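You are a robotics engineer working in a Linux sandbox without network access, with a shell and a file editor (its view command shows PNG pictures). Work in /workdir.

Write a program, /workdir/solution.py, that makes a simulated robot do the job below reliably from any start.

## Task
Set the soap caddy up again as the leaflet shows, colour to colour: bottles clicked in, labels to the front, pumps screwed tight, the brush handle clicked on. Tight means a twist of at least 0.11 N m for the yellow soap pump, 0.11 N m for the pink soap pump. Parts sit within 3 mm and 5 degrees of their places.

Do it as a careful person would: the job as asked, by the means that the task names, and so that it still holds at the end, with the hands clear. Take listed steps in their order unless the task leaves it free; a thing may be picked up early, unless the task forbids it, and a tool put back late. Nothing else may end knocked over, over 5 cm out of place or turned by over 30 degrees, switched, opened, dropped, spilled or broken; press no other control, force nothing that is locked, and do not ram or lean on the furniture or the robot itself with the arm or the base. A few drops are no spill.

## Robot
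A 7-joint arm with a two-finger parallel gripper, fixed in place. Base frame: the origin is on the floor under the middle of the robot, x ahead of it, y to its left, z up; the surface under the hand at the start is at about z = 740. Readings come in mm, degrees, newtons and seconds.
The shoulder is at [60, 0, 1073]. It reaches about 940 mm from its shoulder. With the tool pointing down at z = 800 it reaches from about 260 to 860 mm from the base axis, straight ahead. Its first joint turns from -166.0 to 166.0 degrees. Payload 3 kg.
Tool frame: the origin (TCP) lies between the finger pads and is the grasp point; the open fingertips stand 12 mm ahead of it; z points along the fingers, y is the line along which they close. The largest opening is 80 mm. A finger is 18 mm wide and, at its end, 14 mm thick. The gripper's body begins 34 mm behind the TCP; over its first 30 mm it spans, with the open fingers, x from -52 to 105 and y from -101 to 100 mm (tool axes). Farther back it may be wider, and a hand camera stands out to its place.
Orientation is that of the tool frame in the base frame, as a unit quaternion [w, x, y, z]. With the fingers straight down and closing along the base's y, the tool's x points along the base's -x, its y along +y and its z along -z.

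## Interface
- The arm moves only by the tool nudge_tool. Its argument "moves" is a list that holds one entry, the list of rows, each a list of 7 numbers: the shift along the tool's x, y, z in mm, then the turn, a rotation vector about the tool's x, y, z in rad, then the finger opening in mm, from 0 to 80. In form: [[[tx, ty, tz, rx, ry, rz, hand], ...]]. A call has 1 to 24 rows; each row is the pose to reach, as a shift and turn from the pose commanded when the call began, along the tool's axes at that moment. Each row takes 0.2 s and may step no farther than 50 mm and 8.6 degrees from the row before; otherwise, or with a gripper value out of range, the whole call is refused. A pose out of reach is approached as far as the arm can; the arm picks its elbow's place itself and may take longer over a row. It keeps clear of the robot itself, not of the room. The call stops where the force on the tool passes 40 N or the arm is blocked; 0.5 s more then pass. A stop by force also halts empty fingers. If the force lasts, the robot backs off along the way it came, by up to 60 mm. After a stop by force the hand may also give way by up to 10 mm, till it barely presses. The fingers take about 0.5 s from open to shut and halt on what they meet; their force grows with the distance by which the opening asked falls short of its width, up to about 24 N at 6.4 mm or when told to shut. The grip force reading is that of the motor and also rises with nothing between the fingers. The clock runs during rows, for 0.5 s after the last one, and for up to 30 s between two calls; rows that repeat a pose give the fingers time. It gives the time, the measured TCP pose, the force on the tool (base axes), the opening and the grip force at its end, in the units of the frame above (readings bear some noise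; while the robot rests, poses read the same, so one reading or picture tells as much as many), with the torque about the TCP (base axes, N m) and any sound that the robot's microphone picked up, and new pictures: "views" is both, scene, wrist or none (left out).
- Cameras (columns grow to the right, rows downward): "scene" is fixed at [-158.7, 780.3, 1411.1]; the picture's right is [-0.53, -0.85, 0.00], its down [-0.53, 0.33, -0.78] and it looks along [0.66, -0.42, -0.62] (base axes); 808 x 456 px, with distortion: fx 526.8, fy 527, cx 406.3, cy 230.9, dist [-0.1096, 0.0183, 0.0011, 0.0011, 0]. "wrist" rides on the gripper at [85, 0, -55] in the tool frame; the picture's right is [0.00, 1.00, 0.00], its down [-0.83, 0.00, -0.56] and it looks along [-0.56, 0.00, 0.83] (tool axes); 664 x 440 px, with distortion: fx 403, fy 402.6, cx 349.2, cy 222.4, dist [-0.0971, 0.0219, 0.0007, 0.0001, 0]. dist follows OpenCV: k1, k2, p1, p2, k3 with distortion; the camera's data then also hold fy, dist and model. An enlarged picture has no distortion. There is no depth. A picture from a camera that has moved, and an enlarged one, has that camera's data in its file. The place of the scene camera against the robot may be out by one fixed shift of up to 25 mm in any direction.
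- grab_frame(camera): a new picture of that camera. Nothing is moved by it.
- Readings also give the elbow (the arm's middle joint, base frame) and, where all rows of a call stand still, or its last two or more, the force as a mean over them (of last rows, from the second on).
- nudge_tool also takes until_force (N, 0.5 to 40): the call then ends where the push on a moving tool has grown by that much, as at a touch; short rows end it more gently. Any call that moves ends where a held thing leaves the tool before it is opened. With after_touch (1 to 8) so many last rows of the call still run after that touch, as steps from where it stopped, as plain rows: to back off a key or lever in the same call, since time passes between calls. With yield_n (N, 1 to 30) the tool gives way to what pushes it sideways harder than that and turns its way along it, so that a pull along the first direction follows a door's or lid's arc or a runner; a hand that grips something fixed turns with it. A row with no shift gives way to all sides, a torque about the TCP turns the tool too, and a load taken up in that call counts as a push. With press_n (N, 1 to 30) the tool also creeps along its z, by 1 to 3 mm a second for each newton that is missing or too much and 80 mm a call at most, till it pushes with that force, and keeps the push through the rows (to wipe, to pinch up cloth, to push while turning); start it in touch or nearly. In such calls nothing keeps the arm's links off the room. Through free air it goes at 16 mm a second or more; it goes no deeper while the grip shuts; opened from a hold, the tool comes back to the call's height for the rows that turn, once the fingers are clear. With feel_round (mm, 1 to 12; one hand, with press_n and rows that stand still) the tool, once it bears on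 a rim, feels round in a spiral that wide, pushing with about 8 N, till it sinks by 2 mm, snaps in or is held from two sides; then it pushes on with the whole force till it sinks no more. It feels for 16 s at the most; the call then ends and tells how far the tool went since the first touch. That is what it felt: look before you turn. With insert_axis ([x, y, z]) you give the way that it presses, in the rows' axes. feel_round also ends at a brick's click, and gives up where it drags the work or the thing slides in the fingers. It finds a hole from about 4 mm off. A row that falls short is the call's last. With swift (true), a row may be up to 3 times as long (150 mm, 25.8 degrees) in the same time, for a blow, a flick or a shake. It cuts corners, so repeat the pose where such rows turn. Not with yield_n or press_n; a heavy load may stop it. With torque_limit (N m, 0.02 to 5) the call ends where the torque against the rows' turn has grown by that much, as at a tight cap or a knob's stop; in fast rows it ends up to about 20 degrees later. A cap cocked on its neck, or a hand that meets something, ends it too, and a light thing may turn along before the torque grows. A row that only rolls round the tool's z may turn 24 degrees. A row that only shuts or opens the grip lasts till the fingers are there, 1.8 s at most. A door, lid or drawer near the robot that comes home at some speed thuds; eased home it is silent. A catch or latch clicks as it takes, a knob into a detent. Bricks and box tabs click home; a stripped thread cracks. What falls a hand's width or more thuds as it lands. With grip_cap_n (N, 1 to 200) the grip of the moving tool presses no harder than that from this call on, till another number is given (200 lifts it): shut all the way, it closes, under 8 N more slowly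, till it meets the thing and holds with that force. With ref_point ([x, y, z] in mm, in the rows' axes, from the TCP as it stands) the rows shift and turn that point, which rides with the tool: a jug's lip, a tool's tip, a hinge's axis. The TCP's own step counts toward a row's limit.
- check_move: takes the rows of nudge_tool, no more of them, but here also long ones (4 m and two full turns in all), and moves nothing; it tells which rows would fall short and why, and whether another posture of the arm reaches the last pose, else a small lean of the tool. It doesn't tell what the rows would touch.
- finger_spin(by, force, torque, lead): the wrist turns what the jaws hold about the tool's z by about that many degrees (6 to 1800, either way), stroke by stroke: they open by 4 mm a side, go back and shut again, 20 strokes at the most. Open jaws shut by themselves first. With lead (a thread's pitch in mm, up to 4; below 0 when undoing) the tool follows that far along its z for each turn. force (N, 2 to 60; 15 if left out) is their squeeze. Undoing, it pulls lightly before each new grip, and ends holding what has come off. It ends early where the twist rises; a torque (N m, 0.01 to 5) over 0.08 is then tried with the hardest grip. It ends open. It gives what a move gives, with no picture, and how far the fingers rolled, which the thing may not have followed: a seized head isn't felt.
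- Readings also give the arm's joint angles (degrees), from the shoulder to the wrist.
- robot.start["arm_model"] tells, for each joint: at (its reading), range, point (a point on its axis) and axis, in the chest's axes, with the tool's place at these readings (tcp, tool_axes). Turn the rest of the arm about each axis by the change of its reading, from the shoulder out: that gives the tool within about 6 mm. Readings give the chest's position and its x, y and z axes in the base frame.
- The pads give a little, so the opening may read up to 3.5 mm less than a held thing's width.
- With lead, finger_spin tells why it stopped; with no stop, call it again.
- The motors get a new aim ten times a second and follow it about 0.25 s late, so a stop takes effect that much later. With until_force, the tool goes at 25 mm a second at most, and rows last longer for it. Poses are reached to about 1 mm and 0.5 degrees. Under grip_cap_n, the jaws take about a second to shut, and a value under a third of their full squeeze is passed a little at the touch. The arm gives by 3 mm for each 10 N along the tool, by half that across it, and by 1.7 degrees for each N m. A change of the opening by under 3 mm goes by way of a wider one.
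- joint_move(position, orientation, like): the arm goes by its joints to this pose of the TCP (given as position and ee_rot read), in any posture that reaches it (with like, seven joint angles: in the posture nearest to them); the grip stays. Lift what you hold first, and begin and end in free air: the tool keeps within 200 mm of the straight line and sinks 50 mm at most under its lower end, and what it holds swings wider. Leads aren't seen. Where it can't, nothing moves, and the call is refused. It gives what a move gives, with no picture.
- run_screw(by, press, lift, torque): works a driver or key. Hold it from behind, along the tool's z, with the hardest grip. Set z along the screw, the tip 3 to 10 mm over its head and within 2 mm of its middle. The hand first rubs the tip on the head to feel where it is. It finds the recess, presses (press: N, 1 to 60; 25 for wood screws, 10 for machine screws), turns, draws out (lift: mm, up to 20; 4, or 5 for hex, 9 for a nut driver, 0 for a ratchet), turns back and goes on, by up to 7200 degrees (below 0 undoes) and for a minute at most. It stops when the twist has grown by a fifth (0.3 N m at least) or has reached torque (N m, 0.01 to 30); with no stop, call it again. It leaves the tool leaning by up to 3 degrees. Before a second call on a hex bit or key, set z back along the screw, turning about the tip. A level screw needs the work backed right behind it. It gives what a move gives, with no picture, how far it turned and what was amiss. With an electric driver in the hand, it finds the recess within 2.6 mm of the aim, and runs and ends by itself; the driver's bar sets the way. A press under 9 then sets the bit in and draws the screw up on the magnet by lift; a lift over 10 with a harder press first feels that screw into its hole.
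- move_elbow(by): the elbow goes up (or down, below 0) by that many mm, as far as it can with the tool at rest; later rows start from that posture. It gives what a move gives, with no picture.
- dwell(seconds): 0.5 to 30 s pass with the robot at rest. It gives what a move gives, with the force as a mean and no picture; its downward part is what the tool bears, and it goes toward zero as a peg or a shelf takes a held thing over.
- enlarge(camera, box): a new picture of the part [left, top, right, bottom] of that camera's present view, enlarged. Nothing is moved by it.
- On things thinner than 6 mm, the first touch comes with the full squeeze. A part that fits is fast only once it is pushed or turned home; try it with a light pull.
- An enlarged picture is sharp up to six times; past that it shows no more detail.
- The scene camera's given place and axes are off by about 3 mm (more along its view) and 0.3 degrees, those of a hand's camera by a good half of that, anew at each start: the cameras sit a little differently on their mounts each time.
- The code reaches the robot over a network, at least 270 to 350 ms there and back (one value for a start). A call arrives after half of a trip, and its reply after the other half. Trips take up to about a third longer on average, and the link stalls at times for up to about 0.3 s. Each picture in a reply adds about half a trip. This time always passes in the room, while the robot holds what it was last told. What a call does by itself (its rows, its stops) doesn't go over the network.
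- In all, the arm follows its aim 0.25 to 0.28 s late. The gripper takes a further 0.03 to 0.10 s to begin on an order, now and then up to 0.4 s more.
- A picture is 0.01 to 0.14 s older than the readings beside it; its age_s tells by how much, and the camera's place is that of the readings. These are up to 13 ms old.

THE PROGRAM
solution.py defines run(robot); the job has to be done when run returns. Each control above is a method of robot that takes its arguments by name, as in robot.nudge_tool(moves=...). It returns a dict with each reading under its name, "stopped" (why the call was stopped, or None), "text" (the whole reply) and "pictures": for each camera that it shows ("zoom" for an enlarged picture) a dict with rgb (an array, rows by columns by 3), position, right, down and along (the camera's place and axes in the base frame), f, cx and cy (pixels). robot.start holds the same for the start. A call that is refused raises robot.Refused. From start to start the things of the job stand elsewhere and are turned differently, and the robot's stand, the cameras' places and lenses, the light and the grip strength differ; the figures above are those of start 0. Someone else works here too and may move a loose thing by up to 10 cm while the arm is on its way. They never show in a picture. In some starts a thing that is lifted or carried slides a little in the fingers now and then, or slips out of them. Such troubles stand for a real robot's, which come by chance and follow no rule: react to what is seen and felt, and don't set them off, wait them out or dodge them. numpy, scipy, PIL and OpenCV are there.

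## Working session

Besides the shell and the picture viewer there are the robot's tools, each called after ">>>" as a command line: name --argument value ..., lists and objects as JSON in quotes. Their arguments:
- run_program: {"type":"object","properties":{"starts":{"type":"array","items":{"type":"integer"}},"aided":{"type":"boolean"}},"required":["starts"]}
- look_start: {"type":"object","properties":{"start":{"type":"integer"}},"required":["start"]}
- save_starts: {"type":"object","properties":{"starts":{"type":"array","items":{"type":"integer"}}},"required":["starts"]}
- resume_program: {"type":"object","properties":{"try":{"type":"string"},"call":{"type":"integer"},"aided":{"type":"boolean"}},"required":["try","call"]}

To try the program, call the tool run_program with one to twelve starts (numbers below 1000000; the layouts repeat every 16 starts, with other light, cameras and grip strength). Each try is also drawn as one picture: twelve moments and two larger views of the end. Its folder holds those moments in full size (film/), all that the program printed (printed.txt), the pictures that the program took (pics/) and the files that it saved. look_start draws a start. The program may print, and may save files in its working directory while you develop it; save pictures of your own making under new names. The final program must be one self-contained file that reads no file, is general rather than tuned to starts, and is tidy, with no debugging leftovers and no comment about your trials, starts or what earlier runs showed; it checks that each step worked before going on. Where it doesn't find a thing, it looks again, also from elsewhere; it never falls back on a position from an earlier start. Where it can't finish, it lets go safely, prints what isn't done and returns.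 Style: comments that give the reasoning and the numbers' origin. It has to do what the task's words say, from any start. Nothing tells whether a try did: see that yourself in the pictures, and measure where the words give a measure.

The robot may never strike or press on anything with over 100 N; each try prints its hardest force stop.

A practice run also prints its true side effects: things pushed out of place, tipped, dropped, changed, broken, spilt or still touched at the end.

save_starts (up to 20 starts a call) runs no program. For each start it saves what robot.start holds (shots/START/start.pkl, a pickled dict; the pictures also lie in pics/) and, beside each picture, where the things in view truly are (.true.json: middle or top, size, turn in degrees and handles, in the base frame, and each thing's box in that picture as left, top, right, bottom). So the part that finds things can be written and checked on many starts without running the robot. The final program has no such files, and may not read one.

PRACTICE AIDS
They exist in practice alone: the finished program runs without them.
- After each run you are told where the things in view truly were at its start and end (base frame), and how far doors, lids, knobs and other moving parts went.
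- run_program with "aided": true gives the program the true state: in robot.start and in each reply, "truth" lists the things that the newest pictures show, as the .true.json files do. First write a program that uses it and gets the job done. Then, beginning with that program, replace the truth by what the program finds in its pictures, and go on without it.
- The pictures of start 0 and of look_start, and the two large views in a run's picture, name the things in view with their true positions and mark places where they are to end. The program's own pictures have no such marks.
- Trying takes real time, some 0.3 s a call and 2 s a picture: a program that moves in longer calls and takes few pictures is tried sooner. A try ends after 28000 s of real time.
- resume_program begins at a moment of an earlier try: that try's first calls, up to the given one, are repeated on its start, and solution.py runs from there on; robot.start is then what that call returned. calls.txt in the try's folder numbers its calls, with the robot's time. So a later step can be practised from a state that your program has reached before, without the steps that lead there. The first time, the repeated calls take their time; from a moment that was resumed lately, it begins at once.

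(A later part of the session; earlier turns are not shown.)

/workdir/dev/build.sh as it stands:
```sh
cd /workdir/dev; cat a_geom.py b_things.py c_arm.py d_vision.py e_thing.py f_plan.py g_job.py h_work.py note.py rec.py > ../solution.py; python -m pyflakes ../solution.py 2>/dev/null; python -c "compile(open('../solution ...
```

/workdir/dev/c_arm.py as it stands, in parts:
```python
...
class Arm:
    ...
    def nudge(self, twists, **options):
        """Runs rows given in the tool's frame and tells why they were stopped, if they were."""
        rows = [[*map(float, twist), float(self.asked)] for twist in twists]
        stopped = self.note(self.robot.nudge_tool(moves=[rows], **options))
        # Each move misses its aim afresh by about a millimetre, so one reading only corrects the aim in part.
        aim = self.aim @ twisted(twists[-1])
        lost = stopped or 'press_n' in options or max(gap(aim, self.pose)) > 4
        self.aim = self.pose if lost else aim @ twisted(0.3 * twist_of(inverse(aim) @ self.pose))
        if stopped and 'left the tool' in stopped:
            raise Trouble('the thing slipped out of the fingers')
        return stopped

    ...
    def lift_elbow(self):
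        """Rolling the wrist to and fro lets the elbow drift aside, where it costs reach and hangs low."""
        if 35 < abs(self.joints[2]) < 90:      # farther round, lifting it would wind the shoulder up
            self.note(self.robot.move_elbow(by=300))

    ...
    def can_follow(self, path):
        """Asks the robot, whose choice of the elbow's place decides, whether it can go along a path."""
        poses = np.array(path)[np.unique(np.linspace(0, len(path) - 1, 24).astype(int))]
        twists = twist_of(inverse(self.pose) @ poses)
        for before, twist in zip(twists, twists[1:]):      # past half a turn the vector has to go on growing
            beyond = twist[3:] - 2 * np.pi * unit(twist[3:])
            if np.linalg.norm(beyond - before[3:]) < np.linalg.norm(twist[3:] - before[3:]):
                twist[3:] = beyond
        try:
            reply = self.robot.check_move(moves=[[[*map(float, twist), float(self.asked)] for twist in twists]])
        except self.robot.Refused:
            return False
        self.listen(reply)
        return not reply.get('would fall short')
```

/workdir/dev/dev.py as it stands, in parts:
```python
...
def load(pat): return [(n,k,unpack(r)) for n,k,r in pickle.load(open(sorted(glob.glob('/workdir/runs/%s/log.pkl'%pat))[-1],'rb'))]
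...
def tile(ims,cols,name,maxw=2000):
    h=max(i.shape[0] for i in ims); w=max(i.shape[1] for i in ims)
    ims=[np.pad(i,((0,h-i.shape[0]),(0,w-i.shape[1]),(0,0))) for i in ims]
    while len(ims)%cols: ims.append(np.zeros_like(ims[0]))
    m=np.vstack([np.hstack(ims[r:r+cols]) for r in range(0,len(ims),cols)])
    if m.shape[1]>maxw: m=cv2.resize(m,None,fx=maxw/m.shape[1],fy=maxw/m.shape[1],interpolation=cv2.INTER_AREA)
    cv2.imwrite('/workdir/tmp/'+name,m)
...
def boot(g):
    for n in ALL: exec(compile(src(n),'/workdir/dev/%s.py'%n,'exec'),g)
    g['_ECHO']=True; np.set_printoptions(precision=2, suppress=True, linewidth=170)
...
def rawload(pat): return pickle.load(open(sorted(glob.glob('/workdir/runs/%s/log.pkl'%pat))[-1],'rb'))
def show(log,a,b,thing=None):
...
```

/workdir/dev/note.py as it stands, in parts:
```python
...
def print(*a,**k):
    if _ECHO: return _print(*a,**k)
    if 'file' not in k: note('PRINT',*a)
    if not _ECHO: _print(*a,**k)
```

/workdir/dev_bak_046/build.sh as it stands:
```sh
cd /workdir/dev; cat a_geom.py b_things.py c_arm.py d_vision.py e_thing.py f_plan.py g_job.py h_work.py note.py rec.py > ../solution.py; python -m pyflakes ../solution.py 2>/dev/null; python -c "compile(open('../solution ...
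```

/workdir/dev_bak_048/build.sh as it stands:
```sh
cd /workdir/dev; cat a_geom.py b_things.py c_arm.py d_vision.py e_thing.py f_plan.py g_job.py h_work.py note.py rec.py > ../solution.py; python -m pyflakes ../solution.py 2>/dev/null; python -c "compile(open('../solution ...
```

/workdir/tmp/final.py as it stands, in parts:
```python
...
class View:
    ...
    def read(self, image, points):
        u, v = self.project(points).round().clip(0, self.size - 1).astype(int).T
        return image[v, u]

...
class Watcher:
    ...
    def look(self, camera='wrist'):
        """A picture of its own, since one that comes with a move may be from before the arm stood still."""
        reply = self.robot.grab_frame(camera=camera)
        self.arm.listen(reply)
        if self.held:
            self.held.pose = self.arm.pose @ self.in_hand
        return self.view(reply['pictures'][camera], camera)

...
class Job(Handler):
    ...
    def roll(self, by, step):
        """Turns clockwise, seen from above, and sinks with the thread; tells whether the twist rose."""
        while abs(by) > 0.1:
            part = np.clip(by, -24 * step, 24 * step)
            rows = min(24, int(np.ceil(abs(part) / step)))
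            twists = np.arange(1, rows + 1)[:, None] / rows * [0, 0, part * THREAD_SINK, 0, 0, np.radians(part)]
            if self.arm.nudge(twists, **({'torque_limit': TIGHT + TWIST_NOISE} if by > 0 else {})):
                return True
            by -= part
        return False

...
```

View /workdir/runs/051_start2013/film.png

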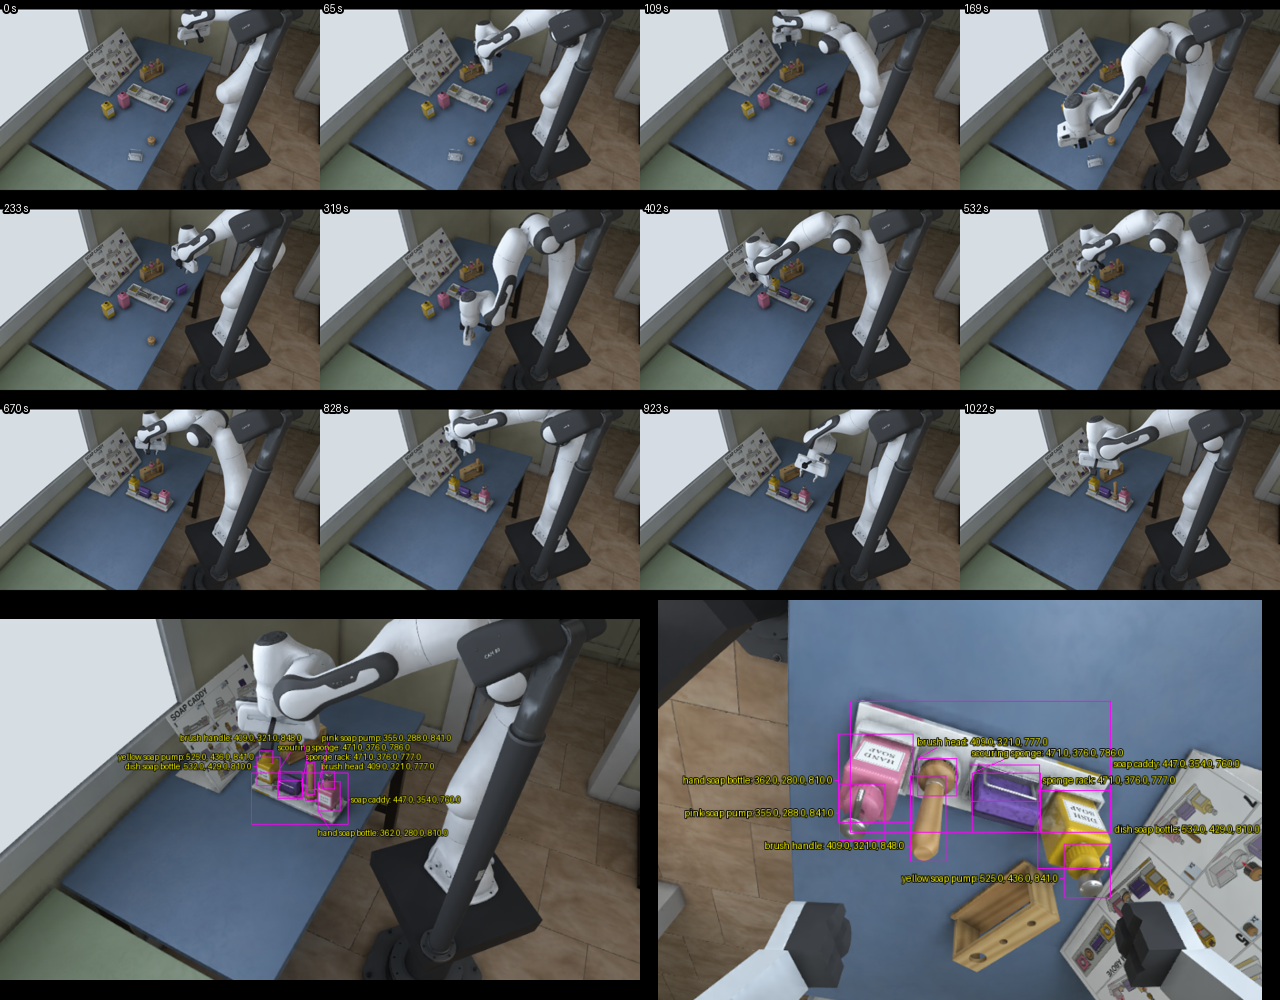

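```bash
cd /workdir; sed -n 40,110p runs/051_start2013/calls.txt | sed 's/ s / /; s/nudge_tool/n/; s/grab_frame/G/; s/check_move/c/; s/move_elbow/e/' | tr '\n' ';'; ls runs/051_start2013/pics/*.png | xargs -n1 basename | sed 's/.png//' | sed -n 10,40p | tr '\n' ' '; sed -n 60,262p dev/c_arm.py | sed -n 85,205p
```

```text
40 103.3 n;41 107.4 n;42 108.6 n;43 109.0 G;44 111.1 c;45 114.5 n;46 118.0 n;47 119.0 n;48 119.4 G;49 119.9 G;50 124.0 n;51 127.7 n;52 128.0 G;53 130.8 n;54 132.5 n;55 134.2 n;56 134.5 G;57 135.8 c;58 138.0 n;59 139.3 n;60 141.6 n;61 143.2 n;62 144.7 n;63 145.0 G;64 145.6 G;65 148.3 c;66 149.7 n;67 150.1 G;68 150.9 c;69 156.2 n;70 161.4 n;71 161.8 G;72 164.2 c;73 169.1 n;74 173.9 n;75 174.2 G;76 174.8 G;77 179.2 n;78 182.9 n;79 183.3 G;80 185.7 n;81 187.5 n;82 189.2 n;83 189.5 G;84 191.2 c;85 192.4 n;86 197.7 n;87 198.9 n;88 199.3 G;89 201.3 n;90 202.5 n;91 206.6 n;92 207.8 n;93 209.3 n;94 209.6 G;95 210.5 c;96 212.2 n;97 213.7 n;98 214.1 G;99 214.8 c;100 218.9 n;101 222.9 n;102 223.3 G;103 227.8 c;104 231.6 n;105 232.0 G;106 232.7 G;107 238.9 n;108 239.3 G;109 241.8 n;110 243.0 n;043_wrist 046_wrist 047_scene 053_wrist 060_wrist 061_scene 065_wrist 069_wrist 078_scene 079_wrist 082_wrist 087_wrist 092_wrist 093_scene 096_wrist 101_wrist 107_wrist 114_wrist 118_wrist 123_wrist 126_wrist 127_scene 129_wrist 133_wrist 139_wrist 146_wrist 150_wrist 155_wrist 160_wrist 161_scene 164_wrist     T[:3, :3] = Rotation.from_quat(np.roll(reading['ee_rot'], -1)).as_matrix()
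    return T


class Arm:
    """Sends the moves and keeps the latest reading."""

    def __init__(self, robot):
        self.robot, self.kinematics = robot, Kinematics(robot.start)
        self.asked, self.heard, self.pops = OPEN, [], 0
        self.note(robot.start)
        self.aim = self.pose                   # the pose last commanded, from which the rows count

    def note(self, reply):
        self.reading, self.pose, self.joints = reply, reading_pose(reply), np.array(reply['joint angles'])
        self.width = reply['grip_width']
        self.listen(reply)
        return reply['stopped']

    def listen(self, reply):
        for sounds in re.findall(r'heard: ([^\n;]*)', reply.get('text', '')):
            self.heard += re.findall('snap|pop', sounds)
            self.pops += sounds.count('pop')

    def nudge(self, twists, **options):
        """Runs rows given in the tool's frame and tells why they were stopped, if they were."""
        rows = [[*map(float, twist), float(self.asked)] for twist in twists]
        stopped = self.note(self.robot.nudge_tool(moves=[rows], **options))
        # Each move misses its aim afresh by about a millimetre, so one reading only corrects the aim in part.
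        aim = self.aim @ twisted(twists[-1])
        lost = stopped or 'press_n' in options or max(gap(aim, self.pose)) > 4
        self.aim = self.pose if lost else aim @ twisted(0.3 * twist_of(inverse(aim) @ self.pose))
        if stopped and 'left the tool' in stopped:
            raise Trouble('the thing slipped out of the fingers')
        return stopped

    def move(self, goal, step=45.0, turning=0.0, eased=True, **options):
        """Goes straight to a pose, at most step mm a row. A row may turn 8.6 degrees and a call has 24
        rows; easing in and out like a cosine makes the fastest row 1.57 times the mean one."""
        rows = effort(self.aim, goal, step, 7.5, turning) * (1.57 if eased else 1)
        calls = int(np.ceil(rows / 24))
        for end in between(self.aim, goal, np.arange(1, calls + 1) / calls, turning):
            n = min(24, int(np.ceil(rows / calls)))
            parts = np.arange(1, n + 1) / n
            poses = between(self.aim, end, (1 - np.cos(np.pi * parts)) / 2 if eased else parts)
            stopped = self.nudge(twist_of(inverse(self.aim) @ np.array(poses)), **options)
            if stopped:
                return stopped
        return None

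    def reach(self, goal, **options):
        """A move through free air, which has to arrive."""
        stopped = self.move(goal, **options)
        mm, degrees = gap(self.pose, goal)
        if stopped or mm > 12 or degrees > 3:
            raise Trouble('the arm did not arrive: %s' % (stopped or 'short by %.0f mm, %.0f degrees' % (mm, degrees)))

    def settle(self, goal):
        """Goes there once more if the arm has missed a pose by more than usual."""
        if max(gap(self.pose, goal)) > 1.6:
            self.reach(goal, step=10)

    def grip(self, opening, **options):
        self.asked = opening
        self.nudge(np.zeros((1, 6)), **options)

    def creep(self, goal, step=5.0):
        """A slow move among things, which ends at any touch; tells whether there was one."""
        return bool(self.move(goal, step=step, eased=False, until_force=3.5))

    def press(self, force, rows=16, feel_round=None):
        """Bears straight down. The hand gives way sideways, so that chamfers guide it and the caddy isn't
        shoved, or else feels round for the hole."""
        options = {'feel_round': feel_round} if feel_round else {'yield_n': 1}
        self.nudge(np.zeros((rows, 6)), press_n=force, insert_axis=(-self.pose[2, :3]).tolist(), **options)

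    @property
    def snapped(self):
        return self.heard[-1:] == ['snap']

    @property
    def twist(self):
        """The torque against a clockwise turn of the tool while it points down."""
        return self.reading['wrist_torque'][2]

    def lift_elbow(self):
        """Rolling the wrist to and fro lets the elbow drift aside, where it costs reach and hangs low."""
        if 35 < abs(self.joints[2]) < 90:      # farther round, lifting it would wind the shoulder up
            self.note(self.robot.move_elbow(by=300))

    def unwind(self):
        """Rolls the wrist away from its end, where the arm can come to a deadlock."""
        by = np.clip(self.joints[6] - self.kinematics.limits[:, 6].mean(), -90, 90)
        self.move(self.aim @ turn(Z, -by))
        self.lift_elbow()

    def by_joints(self, goal, like):
        orientation = np.roll(Rotation.from_matrix(goal[:3, :3]).as_quat(), 1)
        try:
            self.note(self.robot.joint_move(position=goal[:3, 3].tolist(), orientation=orientation.tolist(),
                                            like=like.tolist()))
        except self.robot.Refused as refusal:
            raise Trouble('the arm cannot go there: %s' % refusal)
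        self.aim = self.pose

    def can_follow(self, path):
        """Asks the robot, whose choice of the elbow's place decides, whether it can go along a path."""
        poses = np.array(path)[np.unique(np.linspace(0, len(path) - 1, 24).astype(int))]
        twists = twist_of(inverse(self.pose) @ poses)
        for before, twist in zip(twists, twists[1:]):      # past half a turn the vector has to go on growing
            beyond = twist[3:] - 2 * np.pi * unit(twist[3:])
            if np.linalg.norm(beyond - before[3:]) < np.linalg.norm(twist[3:] - before[3:]):
                twist[3:] = beyond
        try:
            reply = self.robot.check_move(moves=[[[*map(float, twist), float(self.asked)] for twist in twists]])
        except self.robot.Refused:
            return False
        self.listen(reply)
        return not reply.get('would fall short')
```

```bash
cd /workdir; cat > tmp/t106.py <<'EOF'
exec(open('/workdir/dev/dev.py').read()); import numpy as np, cv2
ims=[cv2.imread(glob.glob('/workdir/runs/%s/pics/%03d_*.png'%(sys.argv[1],int(i)))[0]) for i in sys.argv[2:]]
tile(ims,3,'a.png',1300)
EOF
python3 tmp/t106.py 051_start2013 65 69 79 82 87 96; python3 - <<'EOF'
import re
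L=[l.split() for l in open('/workdir/runs/051_start2013/calls.txt')]
print(set(l[3] for l in L), [l for l in L if len(l)>4][:5])
EOF
grep -l "force" runs/04[3-8]_start*/notes.txt 2>/dev/null | head
```

```text
{'move_elbow', 'joint_move', 'check_move', 'grab_frame', 'nudge_tool'} []
```

View /workdir/tmp/a.png

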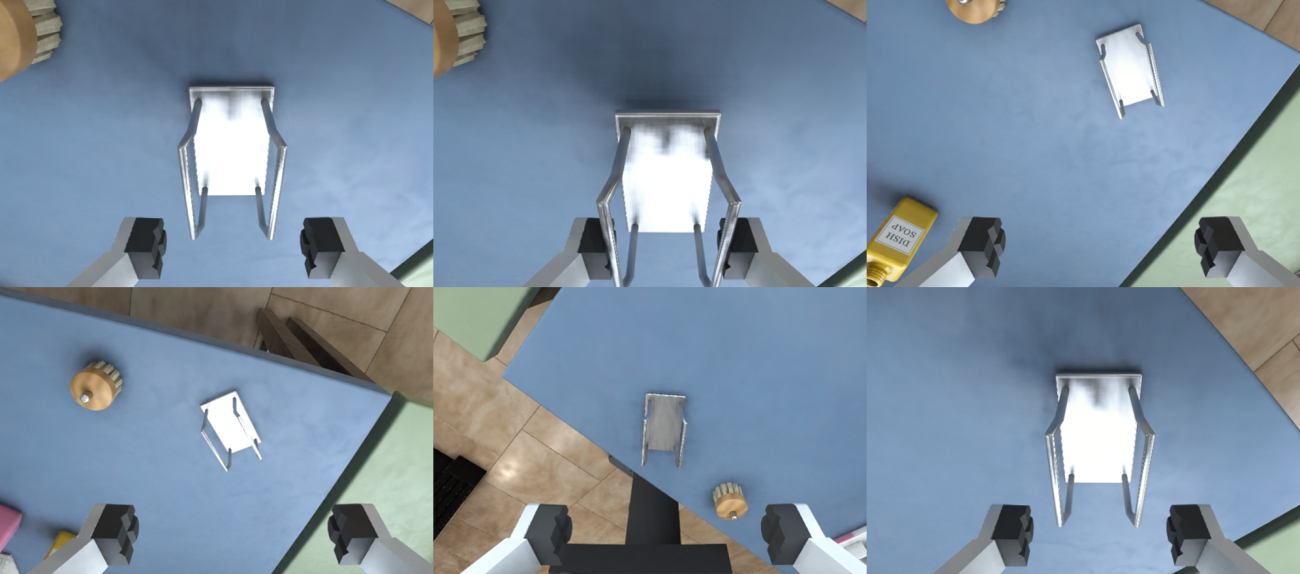

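```bash
cd /workdir; grep -n -B6 -A6 joint_move runs/051_start2013/calls.txt | cut -d- -f2- | tr '\n' ';'; cat > tmp/t108.py <<'EOF'
exec(open('/workdir/dev/dev.py').read()); boot(globals())
cnt=collections.Counter()
for d in sorted(sum([glob.glob('/workdir/runs/%s_start*/log.pkl'%a) for a in sys.argv[1:]],[])):
    log=pickle.load(open(d,'rb'))
    for i,(n,k,r) in enumerate(log):
        s=r.get('stopped')
        if s:
            key=re.sub(r'[-\d.]+','#',s)[:60]; cnt[key]+=1
            if 'force' in s and 'grown' not in s or 'block' in s: _print(d.split('/')[-2],i,n,{a:b for a,b in k.items() if a!='moves'},s[:100])
_print(cnt)
EOF
python3 tmp/t108.py 046 047 048 050 | cut -c1-400 | tail -20; bash dev/build.sh
```

```text
367 815.5 s nudge_tool;368 817.3 s nudge_tool;369 817.7 s grab_frame;370 819.4 s nudge_tool;371 821.4 s nudge_tool;372 822.5 s nudge_tool;373:373 828.2 s joint_move;374 828.6 s check_move;375 830.5 s nudge_tool;376 832.5 s nudge_tool;377 836.4 s nudge_tool;378 838.1 s nudge_tool;379 839.6 s nudge_tool;046_start208 179 nudge_tool {'until_force': 3.5} stopped in row 8: the force on the tool changed by as much as was asked; the commanded pose now lies
046_start208 207 nudge_tool {'until_force': 3.5} stopped in row 9: the force on the tool changed by as much as was asked; the commanded pose now lies
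046_start208 247 nudge_tool {'until_force': 3.5} stopped in row 8: the force on the tool changed by as much as was asked; the commanded pose now lies
046_start208 260 nudge_tool {'until_force': 3.5} stopped in row 9: the force on the tool changed by as much as was asked; the commanded pose now lies
046_start208 291 nudge_tool {'until_force': 3.5} stopped in row 9: the force on the tool changed by as much as was asked; the commanded pose now lies
046_start209 424 nudge_tool {'until_force': 3.5} stopped in row 2: the force on the tool changed by as much as was asked; the commanded pose now lies
046_start209 477 nudge_tool {'until_force': 3.5} stopped in row 2: the force on the tool changed by as much as was asked; the commanded pose now lies
047_start208 193 nudge_tool {'until_force': 3.5} stopped in row 8: the force on the tool changed by as much as was asked; the commanded pose now lies
047_start209 194 nudge_tool {'until_force': 3.5} stopped in row 4: the force on the tool changed by as much as was asked; the commanded pose now lies
047_start209 246 nudge_tool {'until_force': 3.5} stopped in row 5: the force on the tool changed by as much as was asked; the commanded pose now lies
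047_start212 166 nudge_tool {'until_force': 3.5} stopped in row 8: the force on the tool changed by as much as was asked; the commanded pose now lies
047_start215 157 nudge_tool {'until_force': 3.5} stopped in row 4: the force on the tool changed by as much as was asked; the commanded pose now lies
047_start215 206 nudge_tool {'until_force': 3.5} stopped in row 9: the force on the tool changed by as much as was asked; the commanded pose now lies
047_start218 438 nudge_tool {'until_force': 3.5} stopped in row 2: the force on the tool changed by as much as was asked; the commanded pose now lies
047_start220 161 nudge_tool {'until_force': 3.5} stopped in row 8: the force on the tool changed by as much as was asked; the commanded pose now lies
048_start224 125 nudge_tool {'until_force': 3.5} stopped in row 5: the force on the tool changed by as much as was asked; the commanded pose now lies
048_start226 169 nudge_tool {'until_force': 3.5} stopped in row 4: the force on the tool changed by as much as was asked; the commanded pose now lies
048_start228 191 nudge_tool {'until_force': 3.5} stopped in row 9: the force on the tool changed by as much as was asked; the commanded pose now lies
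048_start230 201 nudge_tool {'until_force': 3.5} stopped in row 4: the force on the tool changed by as much as was asked; the commanded pose now lies
Counter({'stopped in row #: the torque grew by the amount asked; the c': 85, 'stopped in row #: the force on the tool changed by as much a': 23, 'stopped in row #: the held thing left the tool; the commande': 15, 'stopped in row #: it sank and bears again, or is held from t': 2})
```

>>> run_program --starts '[2013,2021]' --aided true

```text
start 2013: the program ran to its end; ended at 955 s after 444 calls; force stops 0; side effects: none; picture: runs/052_start2013/film.png
truly, at the start (base frame, mm): soap caddy middle [447.0, 355.0, 760.0], turned -139.0 degrees; sponge rack middle [59.0, 546.0, 763.0], turned 66.0 degrees; scouring sponge middle [429.0, 133.0, 768.0], turned -72.0 degrees; brush head middle [119.0, 439.0, 763.0], turned 91.0 degrees; dish soap bottle middle [390.0, 627.0, 796.0], turned -65.0 degrees; yellow soap pump middle [635.0, 320.0, 811.0], turned -72.0 degrees; hand soap bottle middle [438.0, 520.0, 796.0], turned 114.0 degrees; pink soap pump middle [653.0, 267.0, 811.0], turned -72.0 degrees; brush handle middle [680.0, 218.0, 806.0], turned -72.0 degrees; drying stand middle [662.0, 271.0, 781.0], turned -72.0 degrees
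truly, at the end (base frame, mm): soap caddy middle [447.0, 354.0, 760.0], turned -139.0 degrees; sponge rack middle [470.0, 374.0, 777.0], turned 41.0 degrees; scouring sponge middle [469.0, 375.0, 786.0], turned -139.0 degrees; brush head middle [408.0, 321.0, 777.0], turned 45.0 degrees; dish soap bottle middle [532.0, 429.0, 810.0], turned -140.0 degrees; yellow soap pump middle [525.0, 436.0, 841.0], turned -139.0 degrees; hand soap bottle middle [362.0, 280.0, 810.0], turned -137.0 degrees; pink soap pump middle [355.0, 288.0, 841.0], turned -138.0 degrees; brush handle middle [408.0, 321.0, 848.0], turned -52.0 degrees; leaflet middle [761.0, 516.0, 873.0], turned -45.0 degrees; drying stand middle [662.0, 271.0, 781.0], turned -72.0 degrees
brush head in place: the thing slipped out of the fingers
The caddy is set up.
calls 444 cpu 116

start 2021: the program ran to its end; ended at 985 s after 447 calls; force stops 0; side effects: none; picture: runs/052_start2021/film.png
truly, at the start (base frame, mm): soap caddy middle [379.0, 319.0, 760.0], turned -152.0 degrees; sponge rack middle [133.0, 377.0, 763.0], turned -42.0 degrees; scouring sponge middle [567.0, -29.0, 768.0], turned 3.0 degrees; brush head middle [259.0, 424.0, 763.0], turned -50.0 degrees; dish soap bottle middle [168.0, 455.0, 796.0], turned -84.0 degrees; yellow soap pump middle [539.0, 186.0, 811.0], turned -31.0 degrees; hand soap bottle middle [341.0, 538.0, 796.0], turned -96.0 degrees; pink soap pump middle [586.0, 157.0, 811.0], turned -31.0 degrees; brush handle middle [639.0, 138.0, 806.0], turned -31.0 degrees; drying stand middle [592.0, 166.0, 781.0], turned -31.0 degrees; leaflet middle [652.0, 538.0, 873.0], turned -46.0 degrees
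truly, at the end (base frame, mm): soap caddy middle [379.0, 318.0, 760.0], turned -152.0 degrees; sponge rack middle [407.0, 333.0, 777.0], turned 28.0 degrees; scouring sponge middle [406.0, 333.0, 786.0], turned -152.0 degrees; brush head middle [334.0, 296.0, 777.0], turned -57.0 degrees; dish soap bottle middle [479.0, 371.0, 810.0], turned -152.0 degrees; yellow soap pump middle [474.0, 379.0, 841.0], turned -152.0 degrees; hand soap bottle middle [279.0, 266.0, 810.0], turned -153.0 degrees; pink soap pump middle [274.0, 275.0, 841.0], turned -154.0 degrees; brush handle middle [334.0, 296.0, 848.0], turned 9.0 degrees; drying stand middle [592.0, 167.0, 781.0], turned -31.0 degrees
The caddy is set up.
calls 447 cpu 105
```

```bash
cd /workdir; sed -n 345,392p runs/051_start2013/calls.txt | sed 's/ s / /; s/nudge_tool/n/; s/grab_frame/G/; s/check_move/c/; s/move_elbow/e/' | tr '\n' ';'; echo; python3 - <<'EOF'
import glob,json
L=[l.split() for l in open('/workdir/runs/051_start2013/calls.txt')]
G=[l for l in L if l[3]=='grab_frame']; F=sorted(glob.glob('/workdir/runs/051_start2013/pics/*.json'))[2:]
for g,f in zip(G,F):
    if 350<int(g[0])<390: j=json.load(open(f)); print(g[:2],f[-14:],j['position'],j['along'])
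print(json.load(open('/workdir/runs/051_start2013/pics/000_scene.json'))['position'])
EOF
ls runs/051_start2013/film
```

```text
345 759.0 n;346 760.2 n;347 764.6 n;348 766.2 n;349 768.1 n;350 768.4 G;351 769.5 c;352 774.1 n;353 778.8 n;354 782.5 n;355 784.2 n;356 788.9 n;357 790.1 n;358 792.0 n;359 792.3 G;360 794.2 e;361 794.6 c;362 799.3 n;363 803.9 n;364 807.6 n;365 809.4 n;366 813.8 n;367 815.5 n;368 817.3 n;369 817.7 G;370 819.4 n;371 821.4 n;372 822.5 n;373 828.2 joint_move;374 828.6 c;375 830.5 n;376 832.5 n;377 836.4 n;378 838.1 n;379 839.6 n;380 845.3 n;381 846.7 n;382 852.4 n;383 853.6 n;384 854.9 n;385 856.2 n;386 857.4 n;387 858.7 n;388 860.0 n;389 861.2 n;390 862.5 n;391 863.8 n;392 865.6 n;
['359', '792.3'] 401_wrist.json [323.9, 355.2, 997.0] [0.2565, -0.4959, -0.8296]
['369', '817.7'] 411_wrist.json [324.6, 355.9, 995.8] [0.2555, -0.5001, -0.8275]
[-542.4, 603.0, 1813.7]
00_0s.png
01_65s.png
02_109s.png
03_169s.png
04_233s.png
05_319s.png
06_402s.png
07_532s.png
08_670s.png
09_828s.png
10_923s.png
11_1022s.png
```

View /workdir/runs/051_start2013/film/09_828s.png

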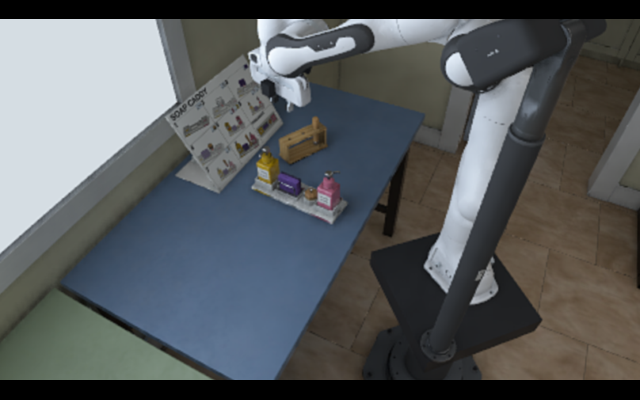

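```bash
cd /workdir; sed -i "s/if 'force' in s and 'grown' not in s or 'block' in s/if not re.search('as was asked|amount asked|left the tool|sank and bears',s)/" tmp/t108.py; python3 tmp/t108.py 03[4-9] 04[0-8] 05[0-2] | cut -c1-260 | tail -30
```

```text
036_start69 734 nudge_tool {} stopped in row 7: the force on the tool passed its limit at 48 N (the readings are from after the st
036_start69 741 nudge_tool {} stopped in row 7: the force on the tool passed its limit at 44 N (the readings are from after the st
036_start69 746 nudge_tool {} stopped in row 8: the force on the tool passed its limit at 43 N (the readings are from after the st
036_start69 751 nudge_tool {} stopped in row 8: the force on the tool passed its limit at 40 N (the readings are from after the st
036_start69 758 nudge_tool {} stopped in row 8: the force on the tool passed its limit at 42 N (the readings are from after the st
036_start69 763 nudge_tool {} stopped in row 7: the force on the tool passed its limit at 40 N (the readings are from after the st
037_start67 230 nudge_tool {} stopped in row 1: the force on the tool passed its limit at 40 N (the readings are from after the st
040_start82 309 nudge_tool {} stopped in row 4: the arm was blocked (hand on something outside); the commanded pose is now the mea
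040_start82 311 move_elbow {'by': 300} the arm was blocked (hand on something outside); the commanded pose is now the measured one
Counter({'stopped in row #: the torque grew by the amount asked; the c': 178, 'stopped in row #: the force on the tool changed by as much a': 122, 'stopped in row #: the held thing left the tool; the commande': 35, 'stopped in row #: it sank and bears again, o
```

```bash
cd /workdir; cat > tmp/t109.py <<'EOF'
exec(open('/workdir/dev/dev.py').read()); boot(globals())
log=rawload('037_start67'); show(log,224,234); _print(log[230][2]['stopped'])
EOF
python3 tmp/t109.py | cut -c1-330; cat runs/037_start67/printed.txt
```

```text
224 nudge 9x[-51.2,237.5,-8.9,-3.3,-8.8,40.5] g66  t474.8 p[247.0,495.5,941.7] y-10.2 f[-0.1,0.5,-0.7] tq0.01 w65.7
225 grab_ wrist
226 grab_ scene
227 nudge 14x[-1.1,-0.6,68.8,-0.0,-0.1,-0.1] g66 {'until_': 3.5} t480.1 p[248.9,494.6,872.6] y-10.2 f[0.0,0.9,0.4] tq0.03 w65.7
228 grab_ wrist
229 nudge 11x[-0.0,0.2,50.6,-0.0,-0.1,-0.2] g66 {'until_': 3.5} t484.1 p[249.1,494.5,822.2] y-10.2 f[-0.1,0.4,0.8] tq-0.07 w65.7
230 nudge 1x[0.0,0.0,0.0,0.0,0.0,0.0] g0  t485.1 p[248.8,494.3,822.3] y-9.9 f[-0.39,-0.92,2.2] tq-0.01 w54.0 STOP stopped in row 1: the force on the tool passed its limit at 40 N (the 
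231 nudge 2x[0.0,-0.0,-12.0,-0.0,-0.0,-0.0] g0  t486.4 p[248.5,494.1,834.2] y-9.9 f[0.3,-0.1,-3.1] tq0.00 w54.0
232 grab_ scene
233 grab_ wrist
234 check
stopped in row 1: the force on the tool passed its limit at 40 N (the readings are from after the stop); the commanded pose is now the measured one
SLID rack 5 6 -2
rack in place: LET FALL at 0.22
SLID yellow pump 7 4 0
pink pump on its bottle: LET FALL at 0.40
pink pump found: the pink pump is not to be found
pink pump found: the pink pump is not to be found
pink pump found: the pink pump is not to be found
pink pump on its bottle: there is no way yet to take the pink pump to its place
pink pump on its bottle: there is no way yet to take the pink pump to its place
pink pump on its bottle: there is no way yet to take the pink pump to its place
pink pump on its bottle: there is no way yet to take the pink pump to its place
pink pump on its bottle: there is no way yet to take the pink pump to its place
pink pump on its bottle: there is no way yet to take the pink pump to its place
Not done: pink pump on its bottle, pink pump tight, pink pump facing the front, yellow bottle still clicked in, pink bottle still clicked in, brush handle clicked in place, the result checked
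calls 581 cpu 315
```

```bash
cd /workdir; cat > tmp/t110.py <<'EOF'
exec(open('/workdir/dev/dev.py').read()); boot(globals())
log=rawload(sys.argv[1])
for i,(n,k,r) in enumerate(log):
    h=re.findall(r'heard: ([^\n;]*)',r.get('text',''))
    if h:
        if 'pop' in h[0]: show(log,i-1,i)
        else: _print(i,n,h)
EOF
python3 tmp/t110.py 052_start2021 | cut -c1-230;python3 tmp/t110.py 052_start2013 | cut -c1-230; ls *.md dev/*.md dev/*.txt 2>/dev/null
```

```text
161 nudge_tool ['snap']
183 nudge_tool ['snap']
203 nudge 16x[-0.2,0.4,76.1,-0.0,-0.1,0.0] g0 {'until_': 3.5} t428.9 p[480.5,369.9,889.3] y154.9 f[-0.5,-0.2,0.4] tq0.00 w32.3
204 nudge 16x[0.0,0.0,0.0,0.0,0.0,0.0] g0 {'press_': 4,'insert': [-0.0030369930967426343,0.004773560954432098,0.9999839947662885],'yield_': 1} t433.0 p[479.0,369.6,876.6] y155.0 f[-0.8,-0.21,1.78] tq-0.03 w32.3 H:pop
300 nudge 16x[-1.1,-0.4,75.9,-0.1,0.0,-0.0] g0 {'until_': 3.5} t648.9 p[277.7,268.6,889.4] y80.5 f[-0.7,0.1,0.6] tq-0.01 w33.2
301 nudge 16x[0.0,0.0,0.0,0.0,0.0,0.0] g0 {'press_': 4,'insert': [-0.013038127920122456,-0.003175492481466289,0.9999099576801096],'yield_': 1} t652.9 p[277.8,268.3,877.5] y80.5 f[-0.23,-0.99,1.68] tq0.01 w33.2 H:pop
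391 nudge_tool ['snap']
405 nudge_tool ['snap']
429 nudge_tool ['snap']
158 nudge_tool ['snap']
180 nudge_tool ['snap']
201 nudge 16x[-0.6,0.2,76.0,-0.0,-0.0,0.1] g0 {'until_': 3.5} t411.9 p[531.6,429.3,888.1] y169.6 f[1.0,-0.8,0.1] tq-0.01 w32.3
202 nudge 16x[0.0,0.0,0.0,0.0,0.0,0.0] g0 {'press_': 4,'insert': [-0.005610260819146066,0.00452859613519809,0.9999740080575025],'yield_': 1} t416.0 p[531.8,428.8,876.2] y169.6 f[-0.06,-0.28,1.97] tq0.02 w32.3 H:pop
294 nudge 16x[-0.2,0.1,75.9,-0.0,-0.1,-0.0] g0 {'until_': 3.5} t626.6 p[359.6,280.2,889.3] y168.6 f[-0.6,0.7,0.2] tq0.01 w32.2
295 nudge 16x[0.0,0.0,0.0,0.0,0.0,0.0] g0 {'press_': 4,'insert': [-0.004376726536605076,-0.003584595042777101,0.9999839973435591],'yield_': 1} t630.7 p[360.6,280.5,876.7] y168.6 f[0.02,-0.29,1.66] tq0.03 w32.2 H:pop
388 nudge_tool ['snap']
402 nudge_tool ['snap']
427 nudge_tool ['snap']
dev/head.txt
```

```bash
cd /workdir; cat > tmp/t111.py <<'EOF'
exec(open('/workdir/dev/dev.py').read()); boot(globals())
for d in sorted(sum([glob.glob('/workdir/runs/%s_start*/log.pkl'%a) for a in sys.argv[1:]],[])):
    log=pickle.load(open(d,'rb')); out=[]
    for i,(n,k,r) in enumerate(log):
        for h in re.findall(r'heard: ([^\n;]*)',r.get('text','')):
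            if 'pop' in h or 'snap' in h:
                kind='P%d'%k['press_n'] if 'press_n' in k else 'creep' if 'until_force' in k else 'roll' if 'torque_limit' in k else n[:5]+str(len(k.get('moves',[[]])[0]))
                out.append('%s:%s'%(h.replace('snap','s').replace(' ',''),kind))
    _print(d.split('/')[-2][4:],' '.join(out))
EOF
python3 tmp/t111.py 047 048 | cut -c1-200; ls runs | sed 's/_start.*//' | uniq -c | head -24 | tr '\n' ' '; head -3 dev/e1[0-6].py dev/f[1-5].py | cut -c1-150 | head -60
```

```text
start208 s:P6 s:P6 pop:P4 pop:P4 s:P7 s:P7 s:P6
start209 s:P6 s:P6 pop:P4 pop:P4 s:P7 s:P7 s:P6
start212 s:P6 s:P6 pop:P4 pop:P4 s:P7 s:nudge1 s:P6
start213 s:P6 s:P6 pop:P4 pop:P4 s:P7 s:P7 s:P6
start214 s:P6 s:P6 pop:P4 pop:P4 s:P7 s:P7 s:P6
start215 s:P6 s:P6 pop:P4 pop:P4 s:P7 s:P7 s:P6
start216 s:P6 s:P6 pop:P4 pop:P4 s:P7 s:P7 s:P6
start217 s:P6 s:P6 pop:P4 pop:P4 s:P7 s:P7 s:P6
start218 s:P6 s:P6 pop:P4 pop:P4 s:P7 s:P7 s:P8
start219 s:P6 s:P6 pop:P4 pop:P4 s:P7 s:P7 s:P6
start220 s:P6 s:P6 pop:P4 pop:P4 s:P7 s:P7 s:P6
start221 s:P6 s:P6 pop:P4 pop:P4 s:P7 s:P7 s:P6
start222 s:P6 s:P6 pop:P4 pop:P4 s:nudge1 s:nudge1 s:P6
start223 s:P6 s:P6 pop:P4 pop:P4 s:P7 s:P7 s:P6
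start224 s:P6 s:P6 pop:P4 pop:P4 s:P7 s:P7 s:P6
start225 s:P6 s:P6 pop:P4 pop:P4 s:P7 s:nudge1 s:P6
start226 s:P6 s:P6 pop:P4 pop:P4 s:nudge1 s:P7 s:P6
start227 s:P6 s:P6 pop:P4 pop:P4 s:nudge1 s:P7 s:P6
start228 s:P6 s:P6 pop:P4 pop:P4 s:nudge1 s:nudge1 s:P6
start229 s:P6 s:P6 pop:P4 pop:P4 s:nudge1 s:P7 s:P6
start230 s:P6 s:P6 pop:P4 pop:P4 s:P7 s:nudge1 s:P6
start231 s:P6 s:P6 pop:P4 pop:P4 s:P7 s:P7 s:P6
start232 s:P6 s:P6 pop:P4 pop:P4 s:P7 s:P7 s:P6
start233 s:P11 s:P6 pop:P4 pop:P4 s:P7 s:P7 s:P6
      1 002       4 003       1 004       1 005       1 006       1 007       1 008       1 009       1 010       1 011       1 012       1 013       1 014       1 015       1 016       1 017       1 018       1 019       1 020       1 021       1 022       1 023       8 024       1 025 ==> dev/e10.py <==
def run(robot):
    a=B(robot); a.hand=0
    P=a.pose(); P[2,3]=886; a.move(P,step=10); P[2,3]=880.5; a.move(P,step=3); a.show('880')

==> dev/e11.py <==
def run(robot):
    a=B(robot); a.hand=80
    a.Z(0,80); a.Z(-45); a.Z(-45); P0=a.pose()

==> dev/e12.py <==
def run(robot):
    a=B(robot); a.hand=0
    P=a.pose(); P[2,3]=886; a.move(P,step=10); P[2,3]=880.5; a.move(P,step=3); a.show('880')

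==> dev/e13.py <==
def run(robot):
    a=B(robot); a.hand=0
    a.N('pre',[[0,0,0,0,0,-np.radians(112*k/6),0] for k in range(1,7)])

==> dev/e14.py <==
def run(robot):
    a=B(robot); a.hand=0
    a.Z(3)

==> dev/e15.py <==
def run(robot):
    a=B(robot); a.hand=78
    C=np.array([556.1,386.75,0]); cy=-86.59

==> dev/e16.py <==
def run(robot):
    a=B(robot); a.hand=65
    C=np.array([556.1,386.75,0]); cy=-86.59

==> dev/f1.py <==
exec(open('/workdir/dev/devfit.py').read())
A_=pickle.load(open('../runs/004_start12/pics.pkl','rb'))
Zs=[p for p in A_ if p['kind']=='zoom']

==> dev/f2.py <==
exec(open('/workdir/dev/devfit.py').read())
A_=pickle.load(open('../runs/004_start12/pics.pkl','rb'))
Zs=[p for p in A_ if p['kind']=='zoom']

==> dev/f3.py <==
exec(open('/workdir/dev/devfit.py').read())
A_=pickle.load(open('../runs/004_start12/pics.pkl','rb'))
Zs=[p for p in A_ if p['kind']=='zoom']

==> dev/f4.py <==
exec(open('/workdir/dev/devfit.py').read())
A_=pickle.load(open('../runs/004_start12/pics.pkl','rb')); B_=pickle.load(open('../runs/023_start12/pics.pkl','rb')); D_=pickle.load(open('../runs/022
C=pickle.load(open('C12.pkl','rb'))

==> dev/f5.py <==
exec(open('/workdir/dev/devfit.py').read())
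from scipy.optimize import least_squares
B_=pickle.load(open('../runs/023_start12/pics.pkl','rb'))
```

```bash
cd /workdir; for r in 014 015 016 017 018 019 020 021; do echo "== $r"; grep -n -i "pop\|snap" runs/${r}_*/printed.txt | cut -c1-170 | head -5; done; tail -n +2 dev/e10.py dev/e12.py | cut -c1-170
```

```text
== 014
4:spin                   p [562.9 274.  875.1] yaw -42 F [ 0.  -0.1 -0.7] tq [ 0.02 -0.02  0.01] w 32.9 ; heard: pop; fingers rolled: 90.0; strokes: 2; stopped: it has co
== 015
11:z 0.7 h 0              p [562.8 274.2 838.1] yaw -87 F [1.14 2.33 2.94] tq [-0.01  0.05 -0.09] w 54.0 ; heard: snap
20:z -0.5 h 0             p [562.9 274.4 839.9] yaw -87 F [ 0.57  0.09 -0.22] tq [ 0.01 -0.02  0.01] w 53.7 ; heard: pop
23:z 0.7 h 0              p [562.5 274.1 837.9] yaw -87 F [-0.43 -0.66  3.54] tq [-0.06 -0.04  0.03] w 53.7 ; heard: snap
32:z -0.7 h 0             p [562.6 274.  867.8] yaw -87 F [ 0.11 -0.2  -2.53] tq [-0.01 -0.04  0.01] w 26.7 ; heard: pop
== 016
6:press                  p [563.5 274.2 920. ] yaw 48 F [-0.3  0.2 -0.1] tq [-0.03  0.   -0.03] w 0.1 ; heard: pop; stopped in row 7: the force on the tool changed by as 
== 017
9:z 0 h 0                p [547.9 272.8 833.5] yaw 4 F [1.97 0.72 0.58] tq [-0.04  0.14  0.12] w 54.1 ; heard: snap
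23:press                  p [563.2 273.9 912.6] yaw 3 F [-0.3  0.  -0.2] tq [-0.01  0.01  0.  ] w 0.1 ; heard: pop; stopped in row 9: the force on the tool changed by as 
== 018
22:z 0 h 32               p [562.9 273.9 877. ] yaw 48 F [ 0.32 -0.53  0.06] tq [-0.05 -0.02  0.  ] w 32.9 ; heard: pop
== 019
2:touch                  p [562.6 274.4 877.2] yaw 160 F [ 0.5  0.1 -0.1] tq [-0.12  0.06 -0.02] w 32.6 ; heard: pop; stopped in row 7: the force on the tool changed by a
== 020
== 021
==> dev/e10.py <==
    a=B(robot); a.hand=0
    P=a.pose(); P[2,3]=886; a.move(P,step=10); P[2,3]=880.5; a.move(P,step=3); a.show('880')
    a.Z(0,44); a.T('pink soap pump'); a.Z(-50,44); a.Z(0,0)
    a.N('press',[[0,0,2*k,0,0,0,0] for k in range(1,12)],until_force=4)
    for k in range(4): a.Z(1.5)
    a.T('pink soap pump','hand soap bottle')
    a.Z(-15); a.Z(0,44); P[2,3]=877; a.move(P,step=10); a.show('877')
    for w in (38,36,35,34.5,34,33.5,33,32.5,32,31,30,0):
        r=a.Z(0,w)
    a.T('pink soap pump','hand soap bottle')

==> dev/e12.py <==
    a=B(robot); a.hand=0
    P=a.pose(); P[2,3]=886; a.move(P,step=10); P[2,3]=880.5; a.move(P,step=3); a.show('880')
    a.Z(0,44); a.Z(3.5,44)
    for w in (38,35,34.5,34,33.7,33.4,33.1,32.8,32.5,32,31,30,0):
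        r=a.Z(0,w,5); print('   gf',r['grip_force'])
        if 'pop' in r['text']: break
    a.T('pink soap pump','hand soap bottle')
```

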